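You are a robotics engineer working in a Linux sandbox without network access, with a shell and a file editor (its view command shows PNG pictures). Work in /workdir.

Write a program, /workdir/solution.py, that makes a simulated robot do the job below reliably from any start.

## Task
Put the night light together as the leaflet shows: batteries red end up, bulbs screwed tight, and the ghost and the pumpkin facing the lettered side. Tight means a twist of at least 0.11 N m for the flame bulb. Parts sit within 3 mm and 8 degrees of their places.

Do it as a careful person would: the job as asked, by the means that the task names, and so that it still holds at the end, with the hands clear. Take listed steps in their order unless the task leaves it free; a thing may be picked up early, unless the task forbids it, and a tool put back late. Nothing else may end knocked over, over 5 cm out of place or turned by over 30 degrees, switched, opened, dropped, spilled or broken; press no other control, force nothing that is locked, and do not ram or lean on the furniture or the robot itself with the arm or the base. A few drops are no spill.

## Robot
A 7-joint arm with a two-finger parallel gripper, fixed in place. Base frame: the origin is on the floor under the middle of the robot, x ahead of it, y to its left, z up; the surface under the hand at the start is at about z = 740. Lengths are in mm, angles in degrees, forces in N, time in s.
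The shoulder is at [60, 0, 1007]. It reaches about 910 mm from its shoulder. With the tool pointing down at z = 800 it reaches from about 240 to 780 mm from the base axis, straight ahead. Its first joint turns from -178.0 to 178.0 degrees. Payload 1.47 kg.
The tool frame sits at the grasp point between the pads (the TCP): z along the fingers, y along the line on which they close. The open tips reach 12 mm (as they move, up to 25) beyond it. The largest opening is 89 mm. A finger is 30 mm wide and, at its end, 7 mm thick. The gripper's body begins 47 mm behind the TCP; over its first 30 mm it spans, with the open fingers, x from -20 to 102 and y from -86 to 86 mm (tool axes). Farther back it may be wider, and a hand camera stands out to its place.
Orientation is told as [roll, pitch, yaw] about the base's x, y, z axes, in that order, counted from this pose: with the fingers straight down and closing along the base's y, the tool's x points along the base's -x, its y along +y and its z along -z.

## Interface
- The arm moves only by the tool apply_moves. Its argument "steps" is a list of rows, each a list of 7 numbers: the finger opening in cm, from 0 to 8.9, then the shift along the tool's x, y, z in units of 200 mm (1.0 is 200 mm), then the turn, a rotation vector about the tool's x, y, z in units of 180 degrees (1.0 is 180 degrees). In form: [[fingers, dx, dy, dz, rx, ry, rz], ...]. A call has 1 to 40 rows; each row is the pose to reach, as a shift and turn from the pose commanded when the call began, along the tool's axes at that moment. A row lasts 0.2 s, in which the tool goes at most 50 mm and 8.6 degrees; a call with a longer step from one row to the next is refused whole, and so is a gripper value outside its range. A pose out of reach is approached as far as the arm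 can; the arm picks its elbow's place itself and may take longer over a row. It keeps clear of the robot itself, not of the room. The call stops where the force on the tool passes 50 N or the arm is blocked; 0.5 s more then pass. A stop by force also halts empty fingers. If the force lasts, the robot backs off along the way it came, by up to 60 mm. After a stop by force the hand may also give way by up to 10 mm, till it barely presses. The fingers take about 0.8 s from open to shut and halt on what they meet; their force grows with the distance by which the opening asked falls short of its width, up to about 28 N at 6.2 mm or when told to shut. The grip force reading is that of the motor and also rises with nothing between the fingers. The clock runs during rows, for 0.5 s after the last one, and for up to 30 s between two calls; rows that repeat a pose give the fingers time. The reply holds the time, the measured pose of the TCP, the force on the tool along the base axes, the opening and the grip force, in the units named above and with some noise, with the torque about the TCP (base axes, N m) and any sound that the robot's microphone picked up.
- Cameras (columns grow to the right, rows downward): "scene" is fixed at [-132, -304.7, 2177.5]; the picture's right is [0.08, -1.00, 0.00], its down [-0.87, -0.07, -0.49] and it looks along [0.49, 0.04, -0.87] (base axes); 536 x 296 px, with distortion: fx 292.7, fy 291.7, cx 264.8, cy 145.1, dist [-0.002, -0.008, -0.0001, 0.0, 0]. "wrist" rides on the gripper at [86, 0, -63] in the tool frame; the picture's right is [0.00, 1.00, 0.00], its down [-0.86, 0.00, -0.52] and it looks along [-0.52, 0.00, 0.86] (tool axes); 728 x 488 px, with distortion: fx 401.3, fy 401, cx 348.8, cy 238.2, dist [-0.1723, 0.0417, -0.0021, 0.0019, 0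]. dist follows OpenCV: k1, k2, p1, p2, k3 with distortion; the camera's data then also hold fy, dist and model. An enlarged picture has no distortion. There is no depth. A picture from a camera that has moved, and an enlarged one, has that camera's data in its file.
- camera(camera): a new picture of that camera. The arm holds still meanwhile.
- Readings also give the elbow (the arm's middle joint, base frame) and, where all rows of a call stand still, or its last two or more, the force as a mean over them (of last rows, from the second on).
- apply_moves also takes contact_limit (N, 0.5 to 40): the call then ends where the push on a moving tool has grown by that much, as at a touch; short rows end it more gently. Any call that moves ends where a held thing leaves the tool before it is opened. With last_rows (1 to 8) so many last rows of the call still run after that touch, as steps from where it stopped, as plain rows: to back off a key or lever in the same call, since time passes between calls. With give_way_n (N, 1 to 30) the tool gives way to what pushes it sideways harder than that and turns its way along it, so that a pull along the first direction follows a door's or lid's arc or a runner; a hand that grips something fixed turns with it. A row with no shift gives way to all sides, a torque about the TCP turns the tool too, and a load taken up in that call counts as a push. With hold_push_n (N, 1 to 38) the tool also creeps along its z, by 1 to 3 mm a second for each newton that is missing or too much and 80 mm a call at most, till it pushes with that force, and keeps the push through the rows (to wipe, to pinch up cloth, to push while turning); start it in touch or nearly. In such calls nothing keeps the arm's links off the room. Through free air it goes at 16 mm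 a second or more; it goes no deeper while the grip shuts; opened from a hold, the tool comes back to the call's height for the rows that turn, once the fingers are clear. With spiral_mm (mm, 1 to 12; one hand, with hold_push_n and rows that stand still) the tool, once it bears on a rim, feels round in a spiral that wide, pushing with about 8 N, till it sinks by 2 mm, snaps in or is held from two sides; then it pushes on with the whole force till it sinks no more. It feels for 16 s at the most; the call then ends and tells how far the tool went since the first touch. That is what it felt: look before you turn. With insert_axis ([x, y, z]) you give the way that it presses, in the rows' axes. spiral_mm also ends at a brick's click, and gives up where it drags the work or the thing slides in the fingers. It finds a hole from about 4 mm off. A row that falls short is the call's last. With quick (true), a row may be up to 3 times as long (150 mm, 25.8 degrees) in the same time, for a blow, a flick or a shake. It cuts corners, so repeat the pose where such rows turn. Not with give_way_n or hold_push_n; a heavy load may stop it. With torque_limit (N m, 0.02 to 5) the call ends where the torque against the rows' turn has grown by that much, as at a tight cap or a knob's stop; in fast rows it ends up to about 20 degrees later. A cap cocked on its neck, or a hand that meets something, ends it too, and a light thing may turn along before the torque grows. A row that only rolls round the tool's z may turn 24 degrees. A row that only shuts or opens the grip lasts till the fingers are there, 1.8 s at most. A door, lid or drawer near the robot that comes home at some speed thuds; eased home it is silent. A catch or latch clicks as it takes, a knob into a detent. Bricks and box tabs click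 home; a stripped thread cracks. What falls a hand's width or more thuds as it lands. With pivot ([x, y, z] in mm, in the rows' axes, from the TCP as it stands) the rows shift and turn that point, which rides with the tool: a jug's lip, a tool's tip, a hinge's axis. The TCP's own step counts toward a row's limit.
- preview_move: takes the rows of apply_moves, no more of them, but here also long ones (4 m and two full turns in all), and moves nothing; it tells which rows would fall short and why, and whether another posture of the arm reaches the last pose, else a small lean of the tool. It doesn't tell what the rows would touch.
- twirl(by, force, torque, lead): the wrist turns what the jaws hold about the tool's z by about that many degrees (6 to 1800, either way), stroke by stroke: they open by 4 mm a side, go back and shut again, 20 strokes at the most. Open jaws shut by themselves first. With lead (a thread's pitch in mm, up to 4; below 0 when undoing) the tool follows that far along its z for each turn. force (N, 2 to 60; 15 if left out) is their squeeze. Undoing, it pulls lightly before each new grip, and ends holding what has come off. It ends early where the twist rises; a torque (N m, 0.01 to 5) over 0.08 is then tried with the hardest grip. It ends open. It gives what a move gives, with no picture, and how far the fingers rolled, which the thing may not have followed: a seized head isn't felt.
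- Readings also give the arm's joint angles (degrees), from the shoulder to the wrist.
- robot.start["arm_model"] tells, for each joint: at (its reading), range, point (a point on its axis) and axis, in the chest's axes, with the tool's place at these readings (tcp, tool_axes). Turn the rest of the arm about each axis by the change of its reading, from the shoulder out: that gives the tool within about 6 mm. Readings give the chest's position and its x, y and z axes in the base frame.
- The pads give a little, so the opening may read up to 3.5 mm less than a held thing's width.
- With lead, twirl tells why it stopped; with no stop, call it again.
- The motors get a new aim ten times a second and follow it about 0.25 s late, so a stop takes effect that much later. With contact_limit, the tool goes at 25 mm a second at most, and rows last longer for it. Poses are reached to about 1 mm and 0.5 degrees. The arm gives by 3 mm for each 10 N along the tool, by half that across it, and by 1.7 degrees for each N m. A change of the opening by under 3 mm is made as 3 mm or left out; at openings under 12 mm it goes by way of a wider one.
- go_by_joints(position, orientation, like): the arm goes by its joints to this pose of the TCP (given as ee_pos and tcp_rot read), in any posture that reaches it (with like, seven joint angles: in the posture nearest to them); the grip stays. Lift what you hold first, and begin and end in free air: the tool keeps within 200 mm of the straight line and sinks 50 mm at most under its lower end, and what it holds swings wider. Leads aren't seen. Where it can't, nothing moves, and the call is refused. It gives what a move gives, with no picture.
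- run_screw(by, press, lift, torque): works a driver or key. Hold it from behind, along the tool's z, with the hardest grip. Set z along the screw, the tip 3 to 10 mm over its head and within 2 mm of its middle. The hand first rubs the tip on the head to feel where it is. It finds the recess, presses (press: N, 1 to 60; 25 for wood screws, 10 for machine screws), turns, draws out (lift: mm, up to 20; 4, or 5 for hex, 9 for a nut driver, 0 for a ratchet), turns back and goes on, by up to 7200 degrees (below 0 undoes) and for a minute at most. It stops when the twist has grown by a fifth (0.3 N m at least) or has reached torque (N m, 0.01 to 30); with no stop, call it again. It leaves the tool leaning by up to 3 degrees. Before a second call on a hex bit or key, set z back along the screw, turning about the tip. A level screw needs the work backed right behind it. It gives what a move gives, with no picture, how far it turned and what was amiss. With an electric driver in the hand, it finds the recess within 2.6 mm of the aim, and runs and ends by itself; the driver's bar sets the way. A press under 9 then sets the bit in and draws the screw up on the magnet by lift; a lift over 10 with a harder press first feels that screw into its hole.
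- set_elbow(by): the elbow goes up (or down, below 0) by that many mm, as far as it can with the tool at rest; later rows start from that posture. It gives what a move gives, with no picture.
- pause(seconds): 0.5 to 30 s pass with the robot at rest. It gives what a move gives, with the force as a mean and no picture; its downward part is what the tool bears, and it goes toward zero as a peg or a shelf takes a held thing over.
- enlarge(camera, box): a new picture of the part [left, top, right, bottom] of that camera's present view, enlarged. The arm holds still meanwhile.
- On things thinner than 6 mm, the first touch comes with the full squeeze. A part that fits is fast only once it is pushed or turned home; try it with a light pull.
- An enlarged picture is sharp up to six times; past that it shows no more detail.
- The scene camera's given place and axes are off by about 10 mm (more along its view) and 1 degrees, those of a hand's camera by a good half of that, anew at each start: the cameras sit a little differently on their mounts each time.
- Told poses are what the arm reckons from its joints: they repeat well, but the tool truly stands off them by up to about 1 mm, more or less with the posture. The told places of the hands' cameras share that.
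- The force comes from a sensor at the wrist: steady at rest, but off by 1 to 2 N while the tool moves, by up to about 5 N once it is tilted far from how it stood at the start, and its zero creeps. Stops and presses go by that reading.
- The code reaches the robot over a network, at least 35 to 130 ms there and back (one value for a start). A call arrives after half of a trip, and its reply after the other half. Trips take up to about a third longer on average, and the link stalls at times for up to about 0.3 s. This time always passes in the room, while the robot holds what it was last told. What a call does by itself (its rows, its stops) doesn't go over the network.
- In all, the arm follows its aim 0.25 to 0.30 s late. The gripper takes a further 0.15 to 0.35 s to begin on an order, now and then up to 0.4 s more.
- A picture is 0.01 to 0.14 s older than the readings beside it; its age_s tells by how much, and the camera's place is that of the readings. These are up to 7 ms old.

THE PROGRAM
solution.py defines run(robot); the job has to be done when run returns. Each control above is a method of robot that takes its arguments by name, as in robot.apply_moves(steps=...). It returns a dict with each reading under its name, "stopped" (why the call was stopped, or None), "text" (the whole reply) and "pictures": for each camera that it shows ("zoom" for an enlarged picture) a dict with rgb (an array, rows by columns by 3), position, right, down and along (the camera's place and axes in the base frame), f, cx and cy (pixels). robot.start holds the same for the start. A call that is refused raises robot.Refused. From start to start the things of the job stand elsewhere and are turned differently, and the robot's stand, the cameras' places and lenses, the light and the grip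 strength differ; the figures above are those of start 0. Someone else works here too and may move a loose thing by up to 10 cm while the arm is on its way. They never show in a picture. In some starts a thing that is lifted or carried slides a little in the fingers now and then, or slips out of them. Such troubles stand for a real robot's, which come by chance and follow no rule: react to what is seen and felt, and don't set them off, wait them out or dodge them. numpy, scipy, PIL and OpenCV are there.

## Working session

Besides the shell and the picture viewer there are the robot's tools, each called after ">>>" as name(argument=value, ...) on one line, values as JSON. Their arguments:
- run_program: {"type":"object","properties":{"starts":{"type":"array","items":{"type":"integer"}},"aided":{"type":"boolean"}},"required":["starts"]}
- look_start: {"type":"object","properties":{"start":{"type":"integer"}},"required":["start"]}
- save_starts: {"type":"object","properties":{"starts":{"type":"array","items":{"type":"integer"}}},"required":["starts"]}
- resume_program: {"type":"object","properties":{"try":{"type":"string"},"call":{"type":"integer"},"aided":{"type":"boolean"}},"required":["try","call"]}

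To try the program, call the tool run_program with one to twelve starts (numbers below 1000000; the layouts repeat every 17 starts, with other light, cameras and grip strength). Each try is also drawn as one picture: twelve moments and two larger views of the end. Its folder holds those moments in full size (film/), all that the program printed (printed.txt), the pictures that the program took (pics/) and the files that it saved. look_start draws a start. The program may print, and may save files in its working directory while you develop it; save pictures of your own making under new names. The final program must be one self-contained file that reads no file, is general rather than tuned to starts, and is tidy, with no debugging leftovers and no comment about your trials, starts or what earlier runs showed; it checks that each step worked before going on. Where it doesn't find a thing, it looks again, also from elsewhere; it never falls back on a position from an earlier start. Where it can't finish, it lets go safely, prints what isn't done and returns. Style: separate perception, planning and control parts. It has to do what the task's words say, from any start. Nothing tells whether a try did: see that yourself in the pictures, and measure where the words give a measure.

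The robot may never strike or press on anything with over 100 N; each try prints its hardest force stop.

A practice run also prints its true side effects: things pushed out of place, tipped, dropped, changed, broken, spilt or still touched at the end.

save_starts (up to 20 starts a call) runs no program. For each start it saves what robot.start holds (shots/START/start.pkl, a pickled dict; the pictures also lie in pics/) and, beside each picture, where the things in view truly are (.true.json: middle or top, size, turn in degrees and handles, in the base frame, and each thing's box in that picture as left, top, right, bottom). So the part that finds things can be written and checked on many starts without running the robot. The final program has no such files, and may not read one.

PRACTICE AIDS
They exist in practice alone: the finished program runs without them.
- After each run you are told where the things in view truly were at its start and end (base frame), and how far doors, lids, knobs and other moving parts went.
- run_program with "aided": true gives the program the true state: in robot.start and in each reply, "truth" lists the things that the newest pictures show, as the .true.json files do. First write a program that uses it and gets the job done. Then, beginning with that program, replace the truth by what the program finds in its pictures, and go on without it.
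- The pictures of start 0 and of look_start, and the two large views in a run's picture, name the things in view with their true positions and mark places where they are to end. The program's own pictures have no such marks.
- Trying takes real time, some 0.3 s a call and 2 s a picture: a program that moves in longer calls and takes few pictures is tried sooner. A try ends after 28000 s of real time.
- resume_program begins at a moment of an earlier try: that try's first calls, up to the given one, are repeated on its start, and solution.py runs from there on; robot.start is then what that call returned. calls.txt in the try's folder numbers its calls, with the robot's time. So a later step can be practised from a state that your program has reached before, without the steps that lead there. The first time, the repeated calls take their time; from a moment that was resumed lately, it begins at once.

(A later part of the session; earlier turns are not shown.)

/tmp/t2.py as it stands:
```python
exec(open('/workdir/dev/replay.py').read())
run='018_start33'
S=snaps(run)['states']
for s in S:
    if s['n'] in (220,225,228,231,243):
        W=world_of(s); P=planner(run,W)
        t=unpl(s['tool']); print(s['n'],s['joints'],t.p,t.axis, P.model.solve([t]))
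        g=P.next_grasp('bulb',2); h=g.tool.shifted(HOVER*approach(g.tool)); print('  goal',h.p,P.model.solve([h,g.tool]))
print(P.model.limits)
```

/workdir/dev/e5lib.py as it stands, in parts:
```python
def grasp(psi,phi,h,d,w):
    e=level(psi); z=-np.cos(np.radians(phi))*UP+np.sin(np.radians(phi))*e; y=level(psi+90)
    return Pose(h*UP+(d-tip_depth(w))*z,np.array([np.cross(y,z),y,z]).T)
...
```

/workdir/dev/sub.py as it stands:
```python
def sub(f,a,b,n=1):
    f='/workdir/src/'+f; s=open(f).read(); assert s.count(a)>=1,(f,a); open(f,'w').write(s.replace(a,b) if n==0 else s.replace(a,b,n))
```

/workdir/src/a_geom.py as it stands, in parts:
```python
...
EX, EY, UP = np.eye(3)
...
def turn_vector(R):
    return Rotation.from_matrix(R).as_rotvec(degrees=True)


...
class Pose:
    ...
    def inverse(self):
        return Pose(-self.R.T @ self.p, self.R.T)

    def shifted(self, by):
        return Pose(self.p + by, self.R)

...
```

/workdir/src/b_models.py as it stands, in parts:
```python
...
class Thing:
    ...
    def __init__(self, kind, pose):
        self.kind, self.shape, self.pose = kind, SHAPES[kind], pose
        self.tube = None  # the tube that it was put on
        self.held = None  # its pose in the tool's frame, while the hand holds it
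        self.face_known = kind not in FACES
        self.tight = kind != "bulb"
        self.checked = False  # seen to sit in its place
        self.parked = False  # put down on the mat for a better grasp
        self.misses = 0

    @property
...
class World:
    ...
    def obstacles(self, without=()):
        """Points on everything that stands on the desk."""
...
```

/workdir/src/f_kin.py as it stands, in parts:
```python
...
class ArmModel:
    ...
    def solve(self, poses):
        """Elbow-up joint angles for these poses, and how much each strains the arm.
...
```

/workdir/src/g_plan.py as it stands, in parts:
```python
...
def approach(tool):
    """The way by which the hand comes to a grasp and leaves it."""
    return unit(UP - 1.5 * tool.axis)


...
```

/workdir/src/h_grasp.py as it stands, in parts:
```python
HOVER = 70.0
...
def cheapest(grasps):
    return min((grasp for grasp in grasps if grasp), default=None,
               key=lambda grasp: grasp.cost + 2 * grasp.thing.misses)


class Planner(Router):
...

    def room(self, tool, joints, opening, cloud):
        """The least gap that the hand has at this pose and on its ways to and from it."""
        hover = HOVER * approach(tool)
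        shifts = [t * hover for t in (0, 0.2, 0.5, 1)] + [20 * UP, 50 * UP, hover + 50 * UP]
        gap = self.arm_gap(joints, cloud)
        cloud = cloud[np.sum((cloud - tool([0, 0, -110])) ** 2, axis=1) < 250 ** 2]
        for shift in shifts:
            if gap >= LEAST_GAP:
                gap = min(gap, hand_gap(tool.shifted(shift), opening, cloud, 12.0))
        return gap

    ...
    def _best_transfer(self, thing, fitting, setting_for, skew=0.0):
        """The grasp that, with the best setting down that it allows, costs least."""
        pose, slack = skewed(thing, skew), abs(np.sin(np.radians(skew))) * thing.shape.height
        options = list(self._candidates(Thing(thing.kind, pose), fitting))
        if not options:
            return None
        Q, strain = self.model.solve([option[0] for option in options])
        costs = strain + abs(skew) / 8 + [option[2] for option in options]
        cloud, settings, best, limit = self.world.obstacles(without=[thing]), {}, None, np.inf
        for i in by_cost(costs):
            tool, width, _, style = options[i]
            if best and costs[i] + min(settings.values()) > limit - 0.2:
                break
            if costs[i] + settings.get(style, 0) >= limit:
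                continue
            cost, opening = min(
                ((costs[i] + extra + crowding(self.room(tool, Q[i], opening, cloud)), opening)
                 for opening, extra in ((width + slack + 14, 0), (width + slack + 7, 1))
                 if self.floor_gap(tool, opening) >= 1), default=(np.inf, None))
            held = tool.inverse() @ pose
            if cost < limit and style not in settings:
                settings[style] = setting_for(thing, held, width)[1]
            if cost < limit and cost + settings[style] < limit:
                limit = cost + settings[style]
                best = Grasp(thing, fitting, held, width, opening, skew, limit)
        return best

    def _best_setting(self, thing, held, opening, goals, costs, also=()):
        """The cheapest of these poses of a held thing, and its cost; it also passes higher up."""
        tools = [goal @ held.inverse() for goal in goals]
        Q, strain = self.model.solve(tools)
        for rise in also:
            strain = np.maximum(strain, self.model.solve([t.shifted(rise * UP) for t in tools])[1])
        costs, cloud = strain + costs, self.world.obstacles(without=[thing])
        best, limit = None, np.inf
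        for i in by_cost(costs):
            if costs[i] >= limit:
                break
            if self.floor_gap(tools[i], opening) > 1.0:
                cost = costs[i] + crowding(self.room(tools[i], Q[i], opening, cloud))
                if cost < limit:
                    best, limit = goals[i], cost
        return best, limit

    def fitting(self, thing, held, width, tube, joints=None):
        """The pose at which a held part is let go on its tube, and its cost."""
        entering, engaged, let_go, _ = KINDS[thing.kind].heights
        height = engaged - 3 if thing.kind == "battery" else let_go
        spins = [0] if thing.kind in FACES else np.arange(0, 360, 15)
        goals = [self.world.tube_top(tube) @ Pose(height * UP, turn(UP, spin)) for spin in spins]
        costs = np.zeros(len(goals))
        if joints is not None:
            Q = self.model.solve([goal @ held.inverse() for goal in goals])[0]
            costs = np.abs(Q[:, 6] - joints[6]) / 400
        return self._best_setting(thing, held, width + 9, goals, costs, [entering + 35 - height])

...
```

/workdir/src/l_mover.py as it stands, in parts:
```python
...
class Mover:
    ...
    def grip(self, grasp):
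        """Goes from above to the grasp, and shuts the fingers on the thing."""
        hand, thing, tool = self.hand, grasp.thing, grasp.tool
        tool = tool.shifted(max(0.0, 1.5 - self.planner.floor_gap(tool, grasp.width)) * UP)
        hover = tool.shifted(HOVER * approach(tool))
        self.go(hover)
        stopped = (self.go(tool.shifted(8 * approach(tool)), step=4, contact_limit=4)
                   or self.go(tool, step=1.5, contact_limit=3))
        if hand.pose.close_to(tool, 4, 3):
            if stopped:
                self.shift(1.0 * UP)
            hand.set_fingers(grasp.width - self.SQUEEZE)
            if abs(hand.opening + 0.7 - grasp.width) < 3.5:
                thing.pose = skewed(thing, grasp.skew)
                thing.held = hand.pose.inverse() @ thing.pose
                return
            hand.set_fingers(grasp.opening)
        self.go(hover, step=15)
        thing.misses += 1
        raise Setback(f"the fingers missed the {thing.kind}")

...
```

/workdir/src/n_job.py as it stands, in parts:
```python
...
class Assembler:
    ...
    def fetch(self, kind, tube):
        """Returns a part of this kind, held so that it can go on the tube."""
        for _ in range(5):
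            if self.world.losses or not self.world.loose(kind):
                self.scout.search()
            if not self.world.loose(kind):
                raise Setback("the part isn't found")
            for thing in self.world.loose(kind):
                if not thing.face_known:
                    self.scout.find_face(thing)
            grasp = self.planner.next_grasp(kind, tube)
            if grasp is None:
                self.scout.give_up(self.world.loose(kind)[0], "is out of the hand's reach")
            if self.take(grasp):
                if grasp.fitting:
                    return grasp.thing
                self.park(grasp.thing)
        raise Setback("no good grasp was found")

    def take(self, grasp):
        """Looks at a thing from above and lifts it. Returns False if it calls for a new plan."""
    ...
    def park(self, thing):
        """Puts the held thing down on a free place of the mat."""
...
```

```bash
cd /workdir; cat src/d2_find.py
```

```text
class Skin:
    """Points on a painted surface, each of which stands for the same area."""

    def __init__(self, points, normals, paints, spacing):
        self.points, self.normals = np.array(points), np.array(normals)
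        self.layers = np.array([LAYERS.index(paint) for paint in paints])
        self.cell = spacing ** 2


def part_skin(shape):
    spacing = np.clip(shape.radius / 3, 3.5, 7.5)
    return Skin(*shape.surface(spacing), spacing)


def stand_skin():
    plate = plate_points(12.0)
    plate = plate[np.linalg.norm(plate[:, None, :2] - TUBE_TOPS[:, :2], axis=2).min(axis=1) > 18]
    tube, normals, paints = TUBE.surface(12.0)
    return Skin(np.vstack([plate] + [tube + top for top in TUBE_TOPS]),
                np.vstack([np.tile(UP, (len(plate), 1))] + [normals] * 3),
                ["dark"] * len(plate) + list(paints) * 3, 12.0)


def leaflet_skin():
    """The lower border of the sheet, and the desk before it."""
    xs = np.arange(-200.0, 201, 10)
    sheet = np.vstack([xs[:, None] * EX + up * unit(LEAFLET_TOP) for up in (4, 14, 24, 34)]
                      + [x * EX + np.arange(44, 150, 10)[:, None] * unit(LEAFLET_TOP)
                         for x in (-206, -196, 196, 206)])
    desk = grid_points(xs, [-4, -14], [0])
    normals = [unit(np.cross(EX, LEAFLET_TOP))] * len(sheet) + [UP] * len(desk)
    return Skin(np.vstack([sheet, desk]), normals, ["print"] * len(sheet) + ["wood"] * len(desk), 10)


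SKINS = {kind: part_skin(shape) for kind, shape in SHAPES.items()}


class Match(NamedTuple):
    pose: Pose
    score: float  # the area in the right paint less that in a wrong one, over all views
    area: float

    @property
    def share(self):
        return self.score / max(self.area, 1.0)


class Evidence:
    """The paints in some views, leaving out the pixels that known things cover."""

    def __init__(self, views, clouds=()):
        self.views = list(views)
        self.free = [~view.finger_mask for view in self.views]
        self.cover(clouds)

    def cover(self, clouds):
        self.free = [free & ~view.silhouette(clouds, 1.0)
                     for view, free in zip(self.views, self.free)]

    def best(self, skin, about, places, frames):
        """The best match of a skin, with its point 'about' at any place in any orientation."""
        score, area = np.zeros((2, len(frames), len(places)))
        points, middle = skin.points - about, places.mean(axis=0)
        reach = np.linalg.norm(points, axis=1).max() + np.ptp(places, axis=0).max()
        for view, free in zip(self.views, self.free):
            depth = view.camera.local(middle)[2]
            if depth < 1 or not view.framed(view.project(middle), -reach * view.f[0] / depth):
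                continue
            cell = skin.cell * np.sum((view.eye - middle) ** 2) / np.sum((view.eye - places) ** 2, 1)
            for i, R in enumerate(frames):
                offsets = points @ R.T
                facing = np.sum(skin.normals @ R.T * unit(view.eye - middle - offsets), axis=1)
                front = facing > 0.1
                pixels = view.project(places[:, None] + offsets[front])
                u, v = np.moveaxis(np.clip(pixels + 0.5, 0, view.size - 1).astype(int), -1, 0)
                weight = cell[:, None] * facing[front] * (free[v, u] & view.framed(pixels))
                right = view.paints[skin.layers[front], v, u]
                wrong = (1 - right) * (1 - 0.7 * view.paints[-1, v, u])
                score[i] += np.sum(weight * (right - wrong), axis=1)
                area[i] += weight.sum(axis=1)
        i, j = np.unravel_index(score.argmax(), score.shape)
        return Match(Pose(places[j] - frames[i] @ about, frames[i]), score[i, j], area[i, j])

    def match(self, skin, pose):
        return self.best(skin, np.zeros(3), pose.p[None], pose.R[None])

    def search(self, skin, pose, about, reach, swivel, steps, plane=np.eye(3)):
        """The best match, shifted along the plane's x and y and turned about its z."""
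        for step, angle in steps:
            span = np.arange(-round(reach / step), round(reach / step) + 1) * step
            count = round(swivel / angle)
            turns = [turn(plane[:, 2], k * angle) for k in range(-count, count + (swivel < 180))]
            found = self.best(skin, about, pose(about) + grid_points(span, span, [0]) @ plane.T,
                              np.array(turns) @ pose.R)
            pose, reach, swivel = found.pose, step, min(swivel, angle)
        return found

    def on_desk(self, thing):
        """The share of mat and wood in a band about a thing's silhouette."""
        bands = [free & view.silhouette([thing.cloud], 9.0) & ~view.silhouette([thing.cloud], 3.0)
                 for view, free in zip(self.views, self.free)]
        desk = sum(np.sum(1 - view.paint("print")[band]) for view, band in zip(self.views, bands))
        return desk / max(np.sum(bands), 1)

    def spots(self, paint, world, z, radius, least, border=0):
        """Places on and about the mat where the views agree on a patch of this paint."""
        half = MAT_HALF + border
        xs, ys = (np.arange(-h, h, PLAN_CELL) for h in half)
        points = world.mat(grid_points(xs, ys, [z - MAT_Z])).reshape(len(xs), len(ys), 3)
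        seen, marked = np.zeros((2, len(xs), len(ys)), np.float32)
        for view, free in zip(self.views, self.free):
            pixels = view.project(points)
            visible = view.framed(pixels) * sample(np.float32(free), pixels)
            seen += visible
            marked += visible * sample(view.paint(paint), pixels)
        if paint == "wood":
            marked *= world.near_mat(points, -15)
        seen, marked = (cv2.GaussianBlur(m, (0, 0), radius / PLAN_CELL) for m in (seen, marked))
        votes = marked / (seen + 0.2)
        window = np.ones((2 * round(1.5 * radius / PLAN_CELL) + 5,) * 2)
        peaks = (votes >= cv2.dilate(votes, window)) & (votes > least)
        return points[peaks][np.argsort(-votes[peaks])][:10]


def fixtures(world):
    """Convex clouds for the stand's posts and tubes, and for the leaflet."""
    clouds = [pose(shape.cloud) for shape, pose in world.solids(without=world.things)]
    if world.leaflet is not None:
        clouds.append(world.leaflet(leaflet_points(20.0, margin=3.0)))
    return clouds


def clouds_of(things):
    return [thing.cloud for thing in things if thing.held is None]


def find_leaflet(views, world):
    skin, evidence = leaflet_skin(), Evidence(views)
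    start = Pose([*world.mat([0, MAT_HALF[1] + 60, 0])[:2], DESK_Z], world.mat.R)
    found = max((evidence.search(skin, start.shifted(u * start.R[:, 0]), np.zeros(3), 70, 15,
                                 ((14, 5), (4, 1.5), (1.5, 0.5))) for u in (-130, 0, 130)),
                key=lambda match: match.score)
    return found.pose if found.share > 0.4 else None


def stand_body(world):
    """The tubes and what sits on them, in the stand's frame."""
    return STAND_BODY + [(thing.shape, world.stand.inverse() @ thing.pose)
                         for thing in world.things if thing.tube is not None]


STAND_STEPS = ((15, 10), (5, 3), (2, 1))


def spot_stand(views, world):
    """The rough pose of the stand, by its paints alone, or None."""
    skin, evidence = stand_skin(), Evidence(views)
    spots = evidence.spots("dark", world, MAT_Z + STAND_THICKNESS, 35.0, 0.3, 130)
    found = [evidence.search(skin, Pose([*spot[:2], MAT_Z]), np.zeros(3), 75, 90, STAND_STEPS)
             for spot in spots if world.near_mat(spot, 0)]
    best = max(found, key=lambda match: match.score, default=None)
    return best.pose if best and best.share > 0.1 else None


def lettered_way(views, stand):
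    """This pose of the stand or its half turn, whichever has the bats on its -y side."""
    wings = (BATS[:, None] + grid_points(np.arange(-12, 13, 3), [-3, 0, 3], [0])).reshape(-1, 3)
    plain, evidence = Skin(wings, [UP] * len(wings), ["dark"] * len(wings), 3.0), Evidence(views)
    return min(stand, stand @ Pose(R=turn(UP, 180)), key=lambda p: evidence.match(plain, p).share)


def find_stand(views, world):
    """The pose of the stand, which may have been pushed from its known place, or None."""
    found = Evidence(views).search(stand_skin(), world.stand, np.zeros(3), 120, 50, STAND_STEPS)
    pose, share = fit_outline(views, stand_body(world), found.pose, standing(MAT_Z, 1.0),
                              spans=(6.0, 3.0, 1.5))
    return pose if share > 0.45 else None


def standing(z, spread):
    return lambda pose: np.r_[pose.axis[:2] / 0.001, (pose.p[2] - z) / spread]


def resting(world, shape, pose):
    """A prior for a shape that lies about so, perhaps across the edge of the mat."""
    tilt = angle_between(pose.axis, UP)
    under = world.support(pose(shape.cloud))
    under = np.r_[under, [world.support(pose(shape.cloud), slack).mean() for slack in (-3, 3)]]
    uneven, upright = np.ptp(under) > 0.1, tilt < 25 or tilt > 165
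    axis = np.sign(pose.axis[2]) * UP if upright else pose.axis
    z = under.mean() + shape.rest_height(angle_between(axis, UP))
    lean = 0.15 if uneven else 0.01 if upright else 0.1

    def prior(other):
        leaning = (other.axis - axis)[:2] if upright else (other.axis - axis)[2:]
        return np.r_[leaning / lean, (other(shape.middle)[2] - z) / (3.0 if uneven else 0.7 if upright else 1.2)]
    return prior


def rest_pose(world, shape, spot, tilt, yaw=0.0):
    R = turn(UP, yaw) @ turn(EY, tilt)
    middle = np.array([*spot[:2], world.support(spot) + shape.rest_height(tilt)])
    return Pose(middle - R @ shape.middle, R)


def find_parts(views, world, border=130):
    """Adds to the world those of the missing things that these views show."""
    evidence = Evidence(views, fixtures(world) + clouds_of(world.things + world.decoys))
    guesses = []
    for name, kind in KINDS.items():
        if not world.missing(name):
            continue
        shape, slim = SHAPES[name], name == "battery"
        heights = (DESK_Z + 10, MAT_Z + 20) if slim else (MAT_Z + 0.4 * shape.height,)
        for z in heights:
            for spot in evidence.spots(kind.paint, world, z, 0.6 * shape.radius,
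                                       0.06 if slim else 0.12, border):
                for tilt in kind.rests:
                    found = evidence.search(SKINS[name], rest_pose(world, shape, spot, tilt),
                                            shape.middle, 24, 180 * (tilt % 180 > 0),
                                            ((6, 30), (2, 10)))
                    usual = tilt == 0 or (name in ("bulb", "battery") and tilt < 180)
                    guesses.append((found.score * (1.0 if usual else 0.9), name, found))
    for _, name, found in sorted(guesses, key=lambda guess: -guess[0]):
        thing = Thing(name, found.pose)
        if not world.missing(name) or not shows(evidence.match(SKINS[name], found.pose), thing):
            continue
        others = world.solids()
        thing.pose, share = fit_outline(views, thing.body, thing.pose,
                                        resting(world, thing.shape, thing.pose), others)
        inside = min(shape.distance(pose.local(thing.cloud)).min() for shape, pose in others)
        if (share > (0.42 if name == "battery" else 0.55) and inside > -5
                and evidence.on_desk(thing) > 0.65
                and shows(evidence.match(SKINS[name], thing.pose), thing)):
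            world.things.append(thing)
            evidence.cover(clouds_of([thing]))


def full_area(thing):
    """About the area of a thing in one view."""
    return len(SKINS[thing.kind].points) * SKINS[thing.kind].cell / 4


def shows(match, thing):
    return match.share > 0.25 and match.area > 0.35 * full_area(thing)


def vanished(views, world):
    """The loose things that these views should show and don't."""
    gone = []
    for thing in world.loose():
        others = [other for other in world.things if other is not thing]
        match = Evidence(views, fixtures(world) + clouds_of(others)).match(SKINS[thing.kind],
                                                                           thing.pose)
        if thing.kind != "cup" and match.area > 0.5 * full_area(thing) and match.share < -0.1:
            gone.append(thing)
    return gone


def near(pose, spread, lean, frame=np.eye(3)):
    """A prior for a pose close to this one, with spreads along the axes of a frame."""
    return lambda other: np.r_[(other.p - pose.p) @ frame / spread,
                               (other.axis - pose.axis) @ frame / lean]


def relocate(view, world, thing):
    """Updates the pose of a loose thing from a near view. Returns whether it is there."""
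    others = [other for other in world.things if other is not thing]
    evidence, skin = Evidence([view], fixtures(world) + clouds_of(others)), SKINS[thing.kind]
    perched = world.perched(thing)

    def fitted(start):
        prior = near(start, 2.0, 0.1) if perched else resting(world, thing.shape, start)
        return fit_outline([view], thing.body, start, prior, world.solids(without=[thing]))

    pose, share = fitted(thing.pose)
    if share < 0.75 and not perched:
        found = evidence.search(skin, thing.pose, thing.shape.middle, 20, 60 * (25 < thing.tilt < 165),
                                ((4, 15), (1.5, 5)))
        pose, share = max((pose, share), fitted(found.pose), key=lambda fit: fit[1])
    if thing.kind == "battery":
        flipped = pose.turned(turn(pose.R[:, 1], 180), pose(thing.shape.middle))
        pose = max(pose, flipped, key=lambda way: evidence.match(skin, way).score)
    match = evidence.match(skin, pose)
    if share < 0.4 or (match.area > 0.2 * full_area(thing) and share + match.share < 0.6):
        return False
    if np.linalg.norm(pose.p - thing.pose.p) > 5:
        thing.face_known = thing.kind not in FACES
    thing.pose = pose
    return True


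def find_in_hand(view, world, thing):
    """Updates how a thing sits between the fingers. Returns whether it is there."""
    tool, others = view.tool, world.solids()
    evidence, skin = Evidence([view]), SKINS[thing.kind]

    def fitted(start):
        return fit_outline([view], thing.body, start, near(start, (3, 1, 3), (0.1, 0.03, 0.1), tool.R),
                           others, spans=(3.0, 1.5, 0.8))

    pose, share = fitted(tool @ thing.held)
    if share < 0.8:
        found = evidence.search(skin, tool @ thing.held, thing.shape.middle, 15, 32,
                                ((3, 8), (1, 3)), tool.R[:, [2, 0, 1]])
        pose, share = max((pose, share), fitted(found.pose), key=lambda fit: fit[1])
    if share < 0.45 or share + evidence.match(skin, pose).share < 0.7:
        return False
    thing.pose, thing.held = pose, tool.inverse() @ pose
    return True


def follow_stand(view, world):
    """Updates the pose of the stand from a near view. Returns whether it is there."""
    load = [(world.load.shape, world.load.pose)] if world.load else []
    loose = [(thing.shape, thing.pose) for thing in world.loose()]
    pose, share = fit_outline([view], stand_body(world), world.stand,
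                              near(world.stand, (3, 3, 0.3), 0.001), load + loose)
    if share > 0.55:
        world.move_stand(pose)
    return share > 0.55


def find_candle(views, world, tube):
    """The top of this tube, fitted together with what sits on it."""
    top, parts = world.tube_top(tube), world.on_tube(tube)
    body = [(TUBE, Pose())] + [(thing.shape, top.inverse() @ thing.pose) for thing in parts
                               if thing.checked]
    others = [(shape, pose) for shape, pose in world.solids(without=parts)
              if np.linalg.norm(pose.p - top.p) > 1]
    others += [(thing.shape, thing.pose) for thing in world.things
               if thing.held is not None or (thing in parts and not thing.checked)]
    return fit_outline(views, body, top, near(top, (1.5, 1.5, 1.0), 0.001), others, (2.0, 1.5, 0.8))


def painted_area(view, paint, cloud):
    """The area in square mm that this paint covers within the silhouette of a cloud."""
    pixel = np.linalg.norm(cloud.mean(axis=0) - view.eye) / view.f[0]
    return np.sum(view.paint(paint)[view.silhouette([cloud], 0.0)] > 0.8) * pixel ** 2


def find_on_tube(view, world, thing, top):
    """Updates the pose of a thing that was put on this tube's top. Returns whether it is there."""
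    entering, _, let_go, seated = KINDS[thing.kind].heights
    if thing.kind == "battery":
        mouth = top(8.5 * np.vstack([CIRCLE, CIRCLE + 0.7 * UP]))
        if painted_area(view, "blue", mouth) < 8:  # seated, it shows nothing but its red end
            thing.pose = top.shifted(seated * UP)
            return painted_area(view, "red", mouth) > 4
    expected, others = seated if thing.tight else let_go, world.solids(without=[thing])
    best, best_share = None, 0.5
    for height in np.r_[expected, np.arange(seated + 3, entering + 6, 5)]:
        start = Pose(top.p + height * UP, thing.pose.upright().R)
        pose, share = fit_outline([view], thing.body, start, near(start, (0.8, 0.8, 4), 0.05),
                                  others, spans=(3.0, 1.5, 0.8))
        if share > best_share:
            best, best_share = pose, share + 0.1 * (height == expected)
        if best_share > 0.85:
            break
    if best is not None:
        thing.pose = best
    return best is not None


FACE_ANGLES, FACE_HEIGHTS = np.arange(360.0), np.arange(13.0, 38.0)


def face_marks(kind):
    """Where the face is dark, by height and by angle from its middle."""
    return np.array([[any(cv2.pointPolygonTest(np.float32(mark), (abs(wrap(angle)), height), False)
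                          >= 0 for mark in FACES[kind]) for angle in FACE_ANGLES]
                     for height in FACE_HEIGHTS], float)


FACE_MARKS = {kind: face_marks(kind) for kind in FACES}


def face_scores(views, world, thing):
    """For each turn of a shade about its axis: the marks that are seen less those that lack."""
    out = np.array([level(angle - 90) for angle in FACE_ANGLES])
    radii = thing.shape.side_radius(FACE_HEIGHTS)
    points = thing.pose(radii[:, None, None] * out + FACE_HEIGHTS[:, None, None] * UP)
    normals = unit(out - np.gradient(radii)[:, None, None] * UP) @ thing.pose.R.T
    seen, dark = np.zeros((2,) + points.shape[:2])
    others = world.solids(without=[thing])
    for view in views:
        weight = np.clip(np.sum(normals * unit(view.eye - points), axis=2) * 5 - 1, 0, 1)
        weight[weight > 0] *= view.sees(points[weight > 0], others, margin=2.0)
        if weight.sum() > 50:
            red = sample(np.float32(view.rgb[..., 0]), view.project(points))
            seen += weight
            dark += weight * np.clip(3 - 5 * red / np.percentile(red[weight > 0], 65), 0, 1)
    dark, seen = dark / np.maximum(seen, 1), np.minimum(seen, 1)
    marks = FACE_MARKS[thing.kind]
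    hits, shown = (np.array([np.sum(np.roll(marks, k, axis=1) * image) for k in range(360)])
                   / marks.sum() for image in (dark, seen))
    return 2 * hits - shown


def read_face(views, world, thing):
    """Turns a shade's pose to where its face fits these views best, or is least ruled out.

    Returns whether the face was seen well.
    """
    score = face_scores(views, world, thing)
    spin = int(score.argmax())
    rival = score[np.abs(wrap(FACE_ANGLES - spin)) > 15].max()
    well_seen = bool(score[spin] > max(0.16, rival + 0.11))
    if well_seen or not thing.face_known or score[0] < -0.3:
        if score[spin] < 0.05:
            spin = int(gaussian_filter1d(score, 25, mode="wrap").argmax())
        thing.pose, thing.face_known = thing.pose @ Pose(R=turn(UP, spin)), well_seen
        if thing.held is not None:
            thing.held = thing.held @ Pose(R=turn(UP, spin))
    return well_seen
```

```bash
cd /workdir; cat > /tmp/e.py <<'E'
exec(open('/workdir/dev/sub.py').read())
sub('h_grasp.py','''    return min((grasp for grasp in grasps if grasp), default=None,
               key=lambda grasp: grasp.cost + 2 * grasp.thing.misses)
''','''    return min(filter(None, grasps), default=None, key=lambda grasp: grasp.cost)


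def failures_near(thing, tool):
    """How often taking a thing has failed with the tool turned about so."""
    return sum(np.linalg.norm(turn_vector(tool.R.T @ R)) < 15 for R in thing.failures)
''')
sub('h_grasp.py','''    def room(self, tool, joints, opening, cloud):''','''    def reach(self, tools, rise=50.0):
        """The joint angles at these poses, and the most strain on the ways to and from them."""
        Q, strain = self.model.solve([tool.shifted(shift) for tool in tools
                                      for shift in (0, HOVER * approach(tool), rise * UP)])
        return Q[::3], strain.reshape(-1, 3).max(axis=1)

    def room(self, tool, joints, opening, cloud):''')
sub('h_grasp.py','''        Q, strain = self.model.solve([option[0] for option in options])
        costs = strain + abs(skew) / 8 + [option[2] for option in options]
''','''        Q, strain = self.reach([option[0] for option in options])
        costs = strain + abs(skew) / 8 + [cost + 2 * failures_near(thing, tool)
                                          for tool, _, cost, _ in options]
''')
sub('h_grasp.py','''    def _best_setting(self, thing, held, opening, goals, costs, also=()):
        """The cheapest of these poses of a held thing, and its cost; it also passes higher up."""
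        tools = [goal @ held.inverse() for goal in goals]
        Q, strain = self.model.solve(tools)
        for rise in also:
            strain = np.maximum(strain, self.model.solve([t.shifted(rise * UP) for t in tools])[1])
''','''    def _best_setting(self, thing, held, opening, goals, costs, rise=50.0):
        """The cheapest of these poses of a held thing, to be reached from above, and its cost."""
        tools = [goal @ held.inverse() for goal in goals]
        Q, strain = self.reach(tools, rise)
''')
sub('h_grasp.py','''goals, costs, [entering + 35 - height])''','''goals, costs, entering + 35 - height)''')
sub('h_grasp.py','''        Q, strain = self.model.solve(tools)
        cloud = self.world.obstacles(without=[bulb])''','''        Q, strain = self.reach(tools)
        cloud = self.world.obstacles(without=[bulb])''')
sub('b_models.py','''        self.misses = 0
''','''        self.failures = []  # the tool's orientations in which taking it has failed
''')
sub('l_mover.py','''        thing.misses += 1
''','')
sub('n_job.py','''            if self.take(grasp):
                if grasp.fitting:
                    return grasp.thing
                self.park(grasp.thing)
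''','''            try:
                taken = self.take(grasp)
            except Setback:
                grasp.thing.failures.append(grasp.tool.R)
                raise
            if taken and grasp.fitting:
                return grasp.thing
            if taken:
                self.park(grasp.thing)
''')
E
python3 /tmp/e.py; export OMP_NUM_THREADS=1 OPENBLAS_NUM_THREADS=1; python3 /tmp/t2.py 2>&1 | head -5; cat dev/t_stress.py; for s in 22 8 32 24; do echo == $s; grep -B6 -A10 "missed" runs/018_start$s/dev.log | cut -c1-200; done
```

```text
220 [ 37.   17.9  28.3 103.6  -9.3  61.    7.5] [311.5 480.7 925.2] [-0.  0. -1.] (array([[ 62.27,  15.98,   0.02, 103.65,   0.23,  60.46,   0.87]]), array([0.]))
  goal [675.29  50.64 843.55] (array([[  9.89,  52.91,  -1.77,  57.09,  -9.56,  86.88, 148.2 ],
       [  9.24,  53.86,  -1.97,  66.82,  -9.88,  76.21, 149.27]]), array([0.28, 0.33]))
225 [ 20.3  51.2 -18.5  47.7  -3.3 107.4 142.7] [631.   52.  939.4] [-0.37 -0.34 -0.86] (array([[ 13.05,  50.37,  -2.24,  47.21, -13.87, 108.42, 147.61]]), array([0.32]))
  goal [675.29  50.64 843.55] (array([[  9.89,  52.91,  -1.77,  57.09,  -9.56,  86.88, 148.2 ],
exec(open('/workdir/dev/replay.py').read())
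import time
ST=pickle.load(open('/workdir/shots/0/start.pkl','rb')); MODEL=ArmModel(ST); MOUNT=planner('014_start10',World()).mount
LAYS=[(501,204,-45,71,13,-87),(515,236,-46,-24,92,18),(431,275,-45,10,-112,-15),(402,-206,-90,-62,113,2),(449,-110,-90,0,60,0),(395,310,-45,0,61,0),(449,-210,-90,-15,109,-11),(439,-107,-91,-7,-112,24),(436,270,-45,0,59,0),(431,275,-45,-42,66,-8),(474,310,-44,-26,106,172),(463,232,-45,-33,92,-163),(542,229,-43,27,92,161),(399,-210,-90,0,60,0),(325,381,-45,-1,60,0)]
XR={'collar':(-440,40),'battery':(-480,70),'bulb':(80,490),'ghost':(250,510),'pumpkin':(-30,210),'corn':(240,420)}
def layout(seed):
    g=np.random.default_rng(seed); a=LAYS[g.integers(len(LAYS))]; b=LAYS[g.integers(len(LAYS))]; W=World()
    W.mat=Pose([a[0],a[1],MAT_Z],turn(UP,a[2])); W.stand=W.mat@Pose([b[3],b[4],0],turn(UP,b[5]+g.uniform(-8,8)))
    W.leaflet=W.mat@Pose([g.uniform(-70,30),g.uniform(205,228),-6],turn(UP,g.uniform(-8,8)))
    for k in range(3):
        p=W.mat([-250-60*k,90,0]); W.things.append(Thing('cup',Pose(p)))
    for kind,(lo,hi) in XR.items():
        for _ in range(KINDS[kind].count):
            while True:
                p=W.mat([g.uniform(lo,hi),g.uniform(-120,200),0]); tilt=90 if kind=='bulb' or (kind=='battery' and g.random()<.25) else 0
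                t=Thing(kind,rest_pose(W,SHAPES[kind],p,tilt,g.uniform(0,360))); t.face_known=True
                if np.ptp(W.support(t.cloud,2))>0 or np.hypot(*p[:2])>915 or np.hypot(*p[:2])<290: continue
                c=W.obstacles(); c=c[c[:,2]<800]
                if W.leaflet.local(t.cloud)[:,1].max()>0 and abs(W.leaflet.local(p)[0])<240: continue
                if np.linalg.norm(c[:,None,:2]-t.cloud[None,::9,:2],axis=2).min()>12 and plate_distance(W.stand.local(t.cloud)).min()>8: break
            W.things.append(t)
    return W
def simulate(W):
    PL=Planner(MODEL,W,MOUNT); o=[]
    for kind,tube in STEPS:
        for n in range(5):
            t0=time.time(); g=PL.next_grasp(kind,tube); dt=time.time()-t0
            if g is None: o.append(f'STUCK {kind}{tube} '+str([(W.mat.local(t.middle)[:2].round().tolist(),round(np.hypot(*t.middle[:2])),round(t.tilt)) for t in W.loose(kind)])); W.things.remove(W.loose(kind)[0]); break
            t=g.thing
            if g.cost>9 or t.kind!=kind or g.skew or dt>25: o.append(f'{kind}{tube}:{t.kind} {"fit" if g.fitting else "park"} c{g.cost:.0f} s{g.skew} {dt:.0f}s')
            if g.fitting:
                t.tube=tube; t.pose=W.tube_top(tube)@Pose(KINDS[kind].heights[3]*UP)
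                if kind=='bulb' and PL.screwing(t,np.zeros(7)) is None: o.append('NOSCREW')
                if kind in FACES and PL.close_view(t.middle,np.zeros(7),heading(W.stand.R[:,1])) is None: o.append('NOVIEW')
                break
            t.pose=PL.parking(t,g.held,g.width)[0]; t.parked=True
        else: o.append(f'LOOP {kind}{tube}'); W.things.remove(W.loose(kind)[0])
    return o
if len(sys.argv)>2:
    for seed in eval(sys.argv[2]) if sys.argv[1]=='l' else range(*map(int,sys.argv[1:])):
        t0=time.time(); W=layout(seed); print(seed,simulate(W),'%.0fs'%(time.time()-t0),flush=True)
== 22
  86   192s  lower True [ -0.1   0.1 -62.2] [ 0.1 -0.2  0.1] [-13.   15.6 -10.1 124.    4.3  39.9  17.3]
  89   195s  candle 0.95 [ 0.4 -0.6  0.3]
  89   195s  on_tube collar True 0.97 [  0.2   0.2 -61.5] err [ 1.  -0.1  0.9] tilt 0/0
  89   195s STEP collar 1 real 430 cpu 42
  89   195s GRASP collar 1 ('collar', 'fit', 'cost 1.7 skew 0 lean 0 pitch -0', array([388.6,  98.4, 754.6]))
  92   202s  relocate collar True 0.86 [ 0.2 -0.2  0.4] err [ 0.8  0.2 -0.1] tilt 0/0
  98   213s PRINT collar, middle tube: the fingers missed the collar
  98   213s STEP collar 1 real 446 cpu 43
  98   213s GRASP collar 1 ('collar', 'fit', 'cost 1.7 skew 0 lean 0 pitch -0', array([388.8,  98.2, 754.9]))
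 101   218s  relocate collar False 0.08 [0. 0. 0.] err [42.8 51.2 -0.1] tilt 0/0
 105   224s  find_stand 2 0.94 (array([ 510.8, -108.9,  747.2]), np.float64(-89.9))
 105   224s  parts 2 [('collar', [-159.0, -102.0], 0)] missing []
 105   224s PRINT collar, middle tube: the collar wasn't where it had been seen
 105   224s STEP collar 1 real 458 cpu 44
 105   224s GRASP collar 1 ('collar', 'fit', 'cost 2.6 skew 0 lean 0 pitch -0', array([346.5,  47.7, 754.3]))
 108   233s  relocate collar True 0.86 [ 0.2 -0.6  0.5] err [ 0.7  0.1 -0.2] tilt 0/0
 112   242s  grip 32.8 28.0 [ 0.2 -0.2  0.3] [  5.4  -9.5   4.2 165.    2.2  24.7  40.8]
== 8
  84   185s  lower True [  0.1  -0.2 -62.5] [ 0.1 -0.1 -0.3] [  3.7 -10.  -35.1 153.8  -9.9  34.2  -2.7]
  87   188s  candle 0.94 [ 0.  -0.1  0. ]
  87   188s  on_tube collar True 0.96 [  0.3   0.3 -61.4] err [ 1.5 -1.4  0.6] tilt 0/0
  87   188s STEP collar 1 real 364 cpu 41
  87   188s GRASP collar 1 ('collar', 'fit', 'cost 2.4 skew 0 lean 0 pitch 0', array([440.4,  98.3, 755.7]))
  90   195s  relocate collar True 0.85 [-0.3  0.1 -1. ] err [ 1.1 -0.6 -0.4] tilt 0/0
  96   206s PRINT collar, middle tube: the fingers missed the collar
  96   206s STEP collar 1 real 380 cpu 42
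  96   206s GRASP collar 1 ('collar', 'fit', 'cost 2.4 skew 0 lean 0 pitch -0', array([440.1,  98.4, 754.6]))
 100   217s  relocate collar False 0.0 [0. 0. 0.] err [-34.9 -79.6  -0.4] tilt 0/0
 105   226s  find_stand 2 0.9 (array([328.7, -98.9, 746.7]), np.float64(-67.4))
 105   226s  parts 2 [('collar', [-286.0, 33.0], 0)] missing []
 105   226s PRINT collar, middle tube: the collar wasn't where it had been seen
 105   226s STEP collar 1 real 398 cpu 44
 105   226s GRASP collar 1 ('collar', 'fit', 'cost 2.4 skew 0 lean 0 pitch 0', array([477. , 177.7, 754.2]))
 108   234s  relocate collar True 0.85 [-0.5 -0.8  0.6] err [ 1.5 -1.  -0.2] tilt 0/0
 112   243s  grip 32.3 22.2 [0.1 0.  0.7] [ 14.8  15.8   8.2 132.5  -5.2  31.7  26.6]
== 32
 160   310s  grip 13.9 19.9 [-0.5  1.  -0.7] [ -0.3  27.9 -12.7 119.4  18.2  24.4 -25.4]
 164   320s  in_hand True 0.92 [ 1.2 -0.5  0.2] 0.3
 167   324s   stop apply_moves stopped in row 12: the force on the tool changed by as much as was asked; the commanded po [0.2, -0.2, 0.4] 
 170   331s GRASP battery 1 ('battery', 'fit', 'cost 6.6 skew 0 lean 50 pitch 40', array([ 368.7, -428. ,  752.3]))
 174   344s  untwist [ 17.5  62.  -73.3  88.8   9.5  78.6  98.9] [-22.8   4.5  -4.6  99.8 -41.1 104.2 122.9]
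 177   350s  relocate battery True 0.89 [-1.9  0.   0. ] err [-0.1 -0.2 -0.5] tilt 90/90
 183   362s PRINT battery, middle tube: the fingers missed the battery
 183   362s STEP battery 1 real 641 cpu 52
 183   362s GRASP battery 1 ('battery', 'fit', 'cost 6.7 skew 0 lean 10 pitch 80', array([ 366.9, -428.2,  752.5]))
 186   369s  relocate battery False 0.19 [0. 0. 0.] err [ 52.9 -11.2  -0.5] tilt 90/90
 191   379s  find_stand 2 0.9 (array([ 460.2, -210.2,  746.2]), np.float64(-90.1))
 191   379s  parts 2 [('battery', [208.0, -84.0], 88)] missing []
 191   379s PRINT battery, middle tube: the battery wasn't where it had been seen
 191   379s STEP battery 1 real 657 cpu 54
 191   379s GRASP battery 1 ('battery', 'fit', 'cost 5.7 skew 0 lean 38 pitch 50', array([ 314.8, -416.7,  753.1]))
 195   393s  relocate battery True 0.9 [-0.3  0.  -0.3] err [ 0.5  0.3 -0.2] tilt 88/90
 199   401s  grip 13.9 20.1 [ 0.2 -0.3  0.1] [-17.4  34.2 -27.  112.5 -26.2  53.6 129.3]
== 24
 189   352s  lower True [  1.    0.2 -30. ] [-0.6  0.6  0.4] [-16.1  23.3  -5.3  95.8   0.4  69.6 -11.1]
 192   356s  candle 1.0 [ 0.4 -0.3  0.7]
 192   356s  on_tube battery True 1.0 [  0.2  -0.  -43. ] err [ 0.7 -0.4  2.2] tilt 0/0
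 192   356s STEP bulb 0 real 669 cpu 52
 192   356s GRASP bulb 0 ('bulb', 'fit', 'cost 3.2 skew 0 lean 42 pitch 50', array([ 611.8, -555.7,  754.4]))
 195   366s  relocate bulb True 1.0 [-0.5 -0.1  3.1] err [ 0.3 -0.8  3.6] tilt 90/90
 201   378s PRINT bulb, left tube: the fingers missed the bulb
 201   378s STEP bulb 0 real 686 cpu 53
 201   378s GRASP bulb 0 ('bulb', 'fit', 'cost 3.9 skew 0 lean 30 pitch 60', array([ 356.4, -452.2,  761.1]))
 204   386s  relocate bulb True 1.0 [2.1 0.8 2. ] err [-0.4 -1.4  1.6] tilt 90/90
 208   395s  grip 30.8 27.4 [0.  0.6 0.4] [-58.1  25.4   9.4 126.2  70.9  -2.1 -75.4]
 213   407s  in_hand True 0.92 [ 0.1 -1.3  2. ] 0.4
 213   407s  stand False 0.51 [0. 0. 0.]
 216   414s  find_stand 1 0.66 (array([ 559.5, -194.4,  748. ]), np.float64(-101.1))
 220   424s  in_hand True 0.93 [-0.4 -0.  -0.3] 0.1
 220   424s  stand False 0.4 [0. 0. 0.]
 223   432s  find_stand 1 0.66 (array([ 559.4, -194.4,  748. ]), np.float64(-101.0))
```

```bash
cd /workdir; sed -n '1,8p' runs/018_start24/dev.log | cut -c1-250; awk '$1>=192 && $1<=330' runs/018_start24/dev.log | cut -c1-190
```

```text
   2     5s  untwist [-32.9  -2.5   1.6  98.5   0.2  83.9 148.6] [-26.1 -31.2  -0.4 138.   -0.5  40.    0.6]
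  11    19s  untwist [ -4.6 -24.  -42.2 126.4   8.9  48.5 -52.6] [-52.8 -17.1  -1.2 122.7  30.3  56.8 -67.2]
  26    46s  calibrate 10 0.84 [2.8 1.5 5.5] [-0.1 -0.  -0.3] [ 558.7 -194.   746. ] [-1.3 -2.5  0. ]
  26    46s  parts 10 [('collar', [-135.0, -59.0], 0), ('collar', [-238.0, 145.0], 0), ('pumpkin', [132.0, -9.0], 0), ('collar', [-298.0, -51.0], 0), ('ghost', [490.0, -32.0], 0), ('bulb', [244.0, -92.0], 90), ('corn', [411.0, -55.0], 1), ('bulb', [1
  26    46s  face pumpkin True 135 err [ 0.3  0.3 -0.2] tilt 0/0 yaw 0
  26    46s  face ghost False -4 err [-0.4 -1.3  0.2] tilt 0/0 yaw 96
  26    46s STEP collar 0 real 187 cpu 36
  26    46s GRASP collar 0 ('collar', 'fit', 'cost 1.3 skew 0 lean 0 pitch -0', array([593.4,  29.4, 755.6]))
 192   356s  candle 1.0 [ 0.4 -0.3  0.7]
 192   356s  on_tube battery True 1.0 [  0.2  -0.  -43. ] err [ 0.7 -0.4  2.2] tilt 0/0
 192   356s STEP bulb 0 real 669 cpu 52
 192   356s GRASP bulb 0 ('bulb', 'fit', 'cost 3.2 skew 0 lean 42 pitch 50', array([ 611.8, -555.7,  754.4]))
 195   366s  relocate bulb True 1.0 [-0.5 -0.1  3.1] err [ 0.3 -0.8  3.6] tilt 90/90
 201   378s PRINT bulb, left tube: the fingers missed the bulb
 201   378s STEP bulb 0 real 686 cpu 53
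 201   378s GRASP bulb 0 ('bulb', 'fit', 'cost 3.9 skew 0 lean 30 pitch 60', array([ 356.4, -452.2,  761.1]))
 204   386s  relocate bulb True 1.0 [2.1 0.8 2. ] err [-0.4 -1.4  1.6] tilt 90/90
 208   395s  grip 30.8 27.4 [0.  0.6 0.4] [-58.1  25.4   9.4 126.2  70.9  -2.1 -75.4]
 213   407s  in_hand True 0.92 [ 0.1 -1.3  2. ] 0.4
 213   407s  stand False 0.51 [0. 0. 0.]
 216   414s  find_stand 1 0.66 (array([ 559.5, -194.4,  748. ]), np.float64(-101.1))
 220   424s  in_hand True 0.93 [-0.4 -0.  -0.3] 0.1
 220   424s  stand False 0.4 [0. 0. 0.]
 223   432s  find_stand 1 0.66 (array([ 559.4, -194.4,  748. ]), np.float64(-101.0))
 227   442s  in_hand True 0.91 [0.  0.3 0.2] 0.3
 227   442s  stand False 0.31 [0. 0. 0.]
 230   449s  find_stand 1 0.66 (array([ 559.4, -194.6,  747.9]), np.float64(-101.0))
 234   459s  in_hand True 0.9 [ 0.3 -0.4 -0.3] 0.1
 234   459s  stand False 0.4 [0. 0. 0.]
 237   466s  find_stand 1 0.66 (array([ 559.3, -194.7,  748.5]), np.float64(-101.0))
 237   466s PRINT bulb, left tube: the bulb can't go on its tube in this grasp
 237   466s STEP bulb 0 real 826 cpu 60
 241   478s  in_hand True 0.9 [ 0.8  1.8 -0.8] 0.5
 244   482s   stop apply_moves stopped in row 10: the force on the tool changed by as much as was asked; the commanded po [0.0, 0.4, 0.7] 
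 247   490s GRASP bulb 0 ('bulb', 'fit', 'cost 2.9 skew 0 lean 40 pitch 50', array([ 338.3, -448.4,  762.9]))
 250   496s  relocate bulb True 1.0 [ 0.1  2.2 -0.6] err [-0.6 -0.2  0.6] tilt 89/90
 254   505s  grip 30.8 27.6 [0.2 0.5 0.3] [-32.9  35.5 -14.1 106.4 -36.6  56.5 130.6]
 260   522s  in_hand True 0.91 [1.9 0.  0.3] 1.3
 260   522s  stand True 0.56 [-0.3  3.5 -1.1]
 262   523s  in_hand True 0.95 [ 0.2 -0.   0.6] 0.2
 262   523s  candle 0.76 [-1.2 -1.9 -1.8]
 265   528s  lower True [ 0.5 -0.  -7.1] [ 0.7 -0.1 -2.5] [ -9.7  40.2  21.5  86.6 -50.3  94.  -38.3]
 270   538s  candle 0.84 [ 0.2 -2.3  0.7]
 270   538s  on_tube bulb True 0.97 [ 0.7  0.3 -6.7] err [1.5 0.  1.3] tilt 0/0
 274   610s  twirl False 1050.0 [-0.4 -0.1 -6.2]
 275   610s   stop twirl the twist at the wrist rose to the torque asked for [-0.3, 0.3, -0.4] 
 275   633s  twirl True 30.0 [0.1 0.4 0.1]
 278   636s  candle 0.88 [0.2 1.  0.3]
 278   636s  on_tube bulb True 0.93 [  0.5   0.2 -12.7] err [1.6 1.4 1.6] tilt 0/0
 278   636s STEP bulb 2 real 1074 cpu 64
 278   636s GRASP bulb 2 ('bulb', 'fit', 'cost 4.3 skew 0 lean 30 pitch 60', array([ 361.4, -314.9,  761. ]))
 283   654s  relocate bulb True 1.0 [0.3 3.5 1.7] err [-0.3  0.6  1.8] tilt 90/90
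 287   663s  grip 30.4 27.4 [-0.3 -0.4  0.6] [-16.6  28.7 -24.  114.5  -6.1  63.2 147.4]
 292   676s  in_hand True 0.95 [-0.7  0.4  1.4] 0.5
 292   676s  stand True 0.69 [-0.3 -2.3 -1.2]
 294   678s  in_hand True 0.93 [0.1 0.1 0.2] 0.3
 294   678s  candle 0.79 [ 0.2  1.2 -0.9]
 297   680s   stop apply_moves stopped in row 12: the force on the tool changed by as much as was asked; the commanded po [-1.7, -2.3, -0.5] 
 298   685s  lower True [ 1.1 -0.4 -6.4] [-3.5 -3.   0.1] [-48.6  54.7  -2.1  64.4  45.3 103.4  43.6]
 303   695s  candle 0.95 [0.9 0.4 1. ]
 303   695s  on_tube bulb True 0.96 [ 0.3  0.2 -6.6] err [ 1.7 -0.5  1.3] tilt 0/0
 307   701s   stop twirl the twist at the wrist rose to the torque asked for [-0.7, 0.4, -0.4] 
 307   776s  twirl True 1039.0 [-0.6 -0.1 -6.1]
 310   778s  candle 0.91 [-1.   0.6  0.6]
 310   778s  on_tube bulb True 0.92 [  0.3  -0.5 -12.6] err [-0.2  0.3  1.9] tilt 0/0
 310   778s STEP bulb 1 real 1282 cpu 67
 310   778s GRASP bulb 1 ('bulb', 'fit', 'cost 2.7 skew 0 lean 40 pitch 50', array([ 611.3, -555.8,  758.6]))
 314   791s  relocate bulb False 0.01 [0. 0. 0.] err [-90.7  19.2   5.6] tilt 90/110
 318   798s  find_stand 2 0.92 (array([ 560.1, -193.5,  747. ]), np.float64(-101.6))
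 318   798s  parts 2 [('bulb', [367.0, 255.0], 109)] missing []
 318   798s PRINT bulb, middle tube: the bulb wasn't where it had been seen
 318   798s STEP bulb 1 real 1299 cpu 69
 318   798s GRASP bulb 1 ('bulb', 'fit', 'cost 5.5 skew 0 lean 59 pitch 50', array([ 703.2, -575.4,  752.8]))
 321   808s  relocate bulb True 0.99 [-1.6 -0.7  1.9] err [-0.4 -0.9  1.7] tilt 109/110
 325   818s  grip 30.4 27.6 [ 0.1 -0.8 -0.1] [-45.6  84.5  13.   34.5  59.   13.3 -85.3]
 330   829s  in_hand True 0.84 [ 1.9  0.1 -0.6] 1.2
 330   829s  stand True 0.85 [-1.   0.4 -1.2]
```

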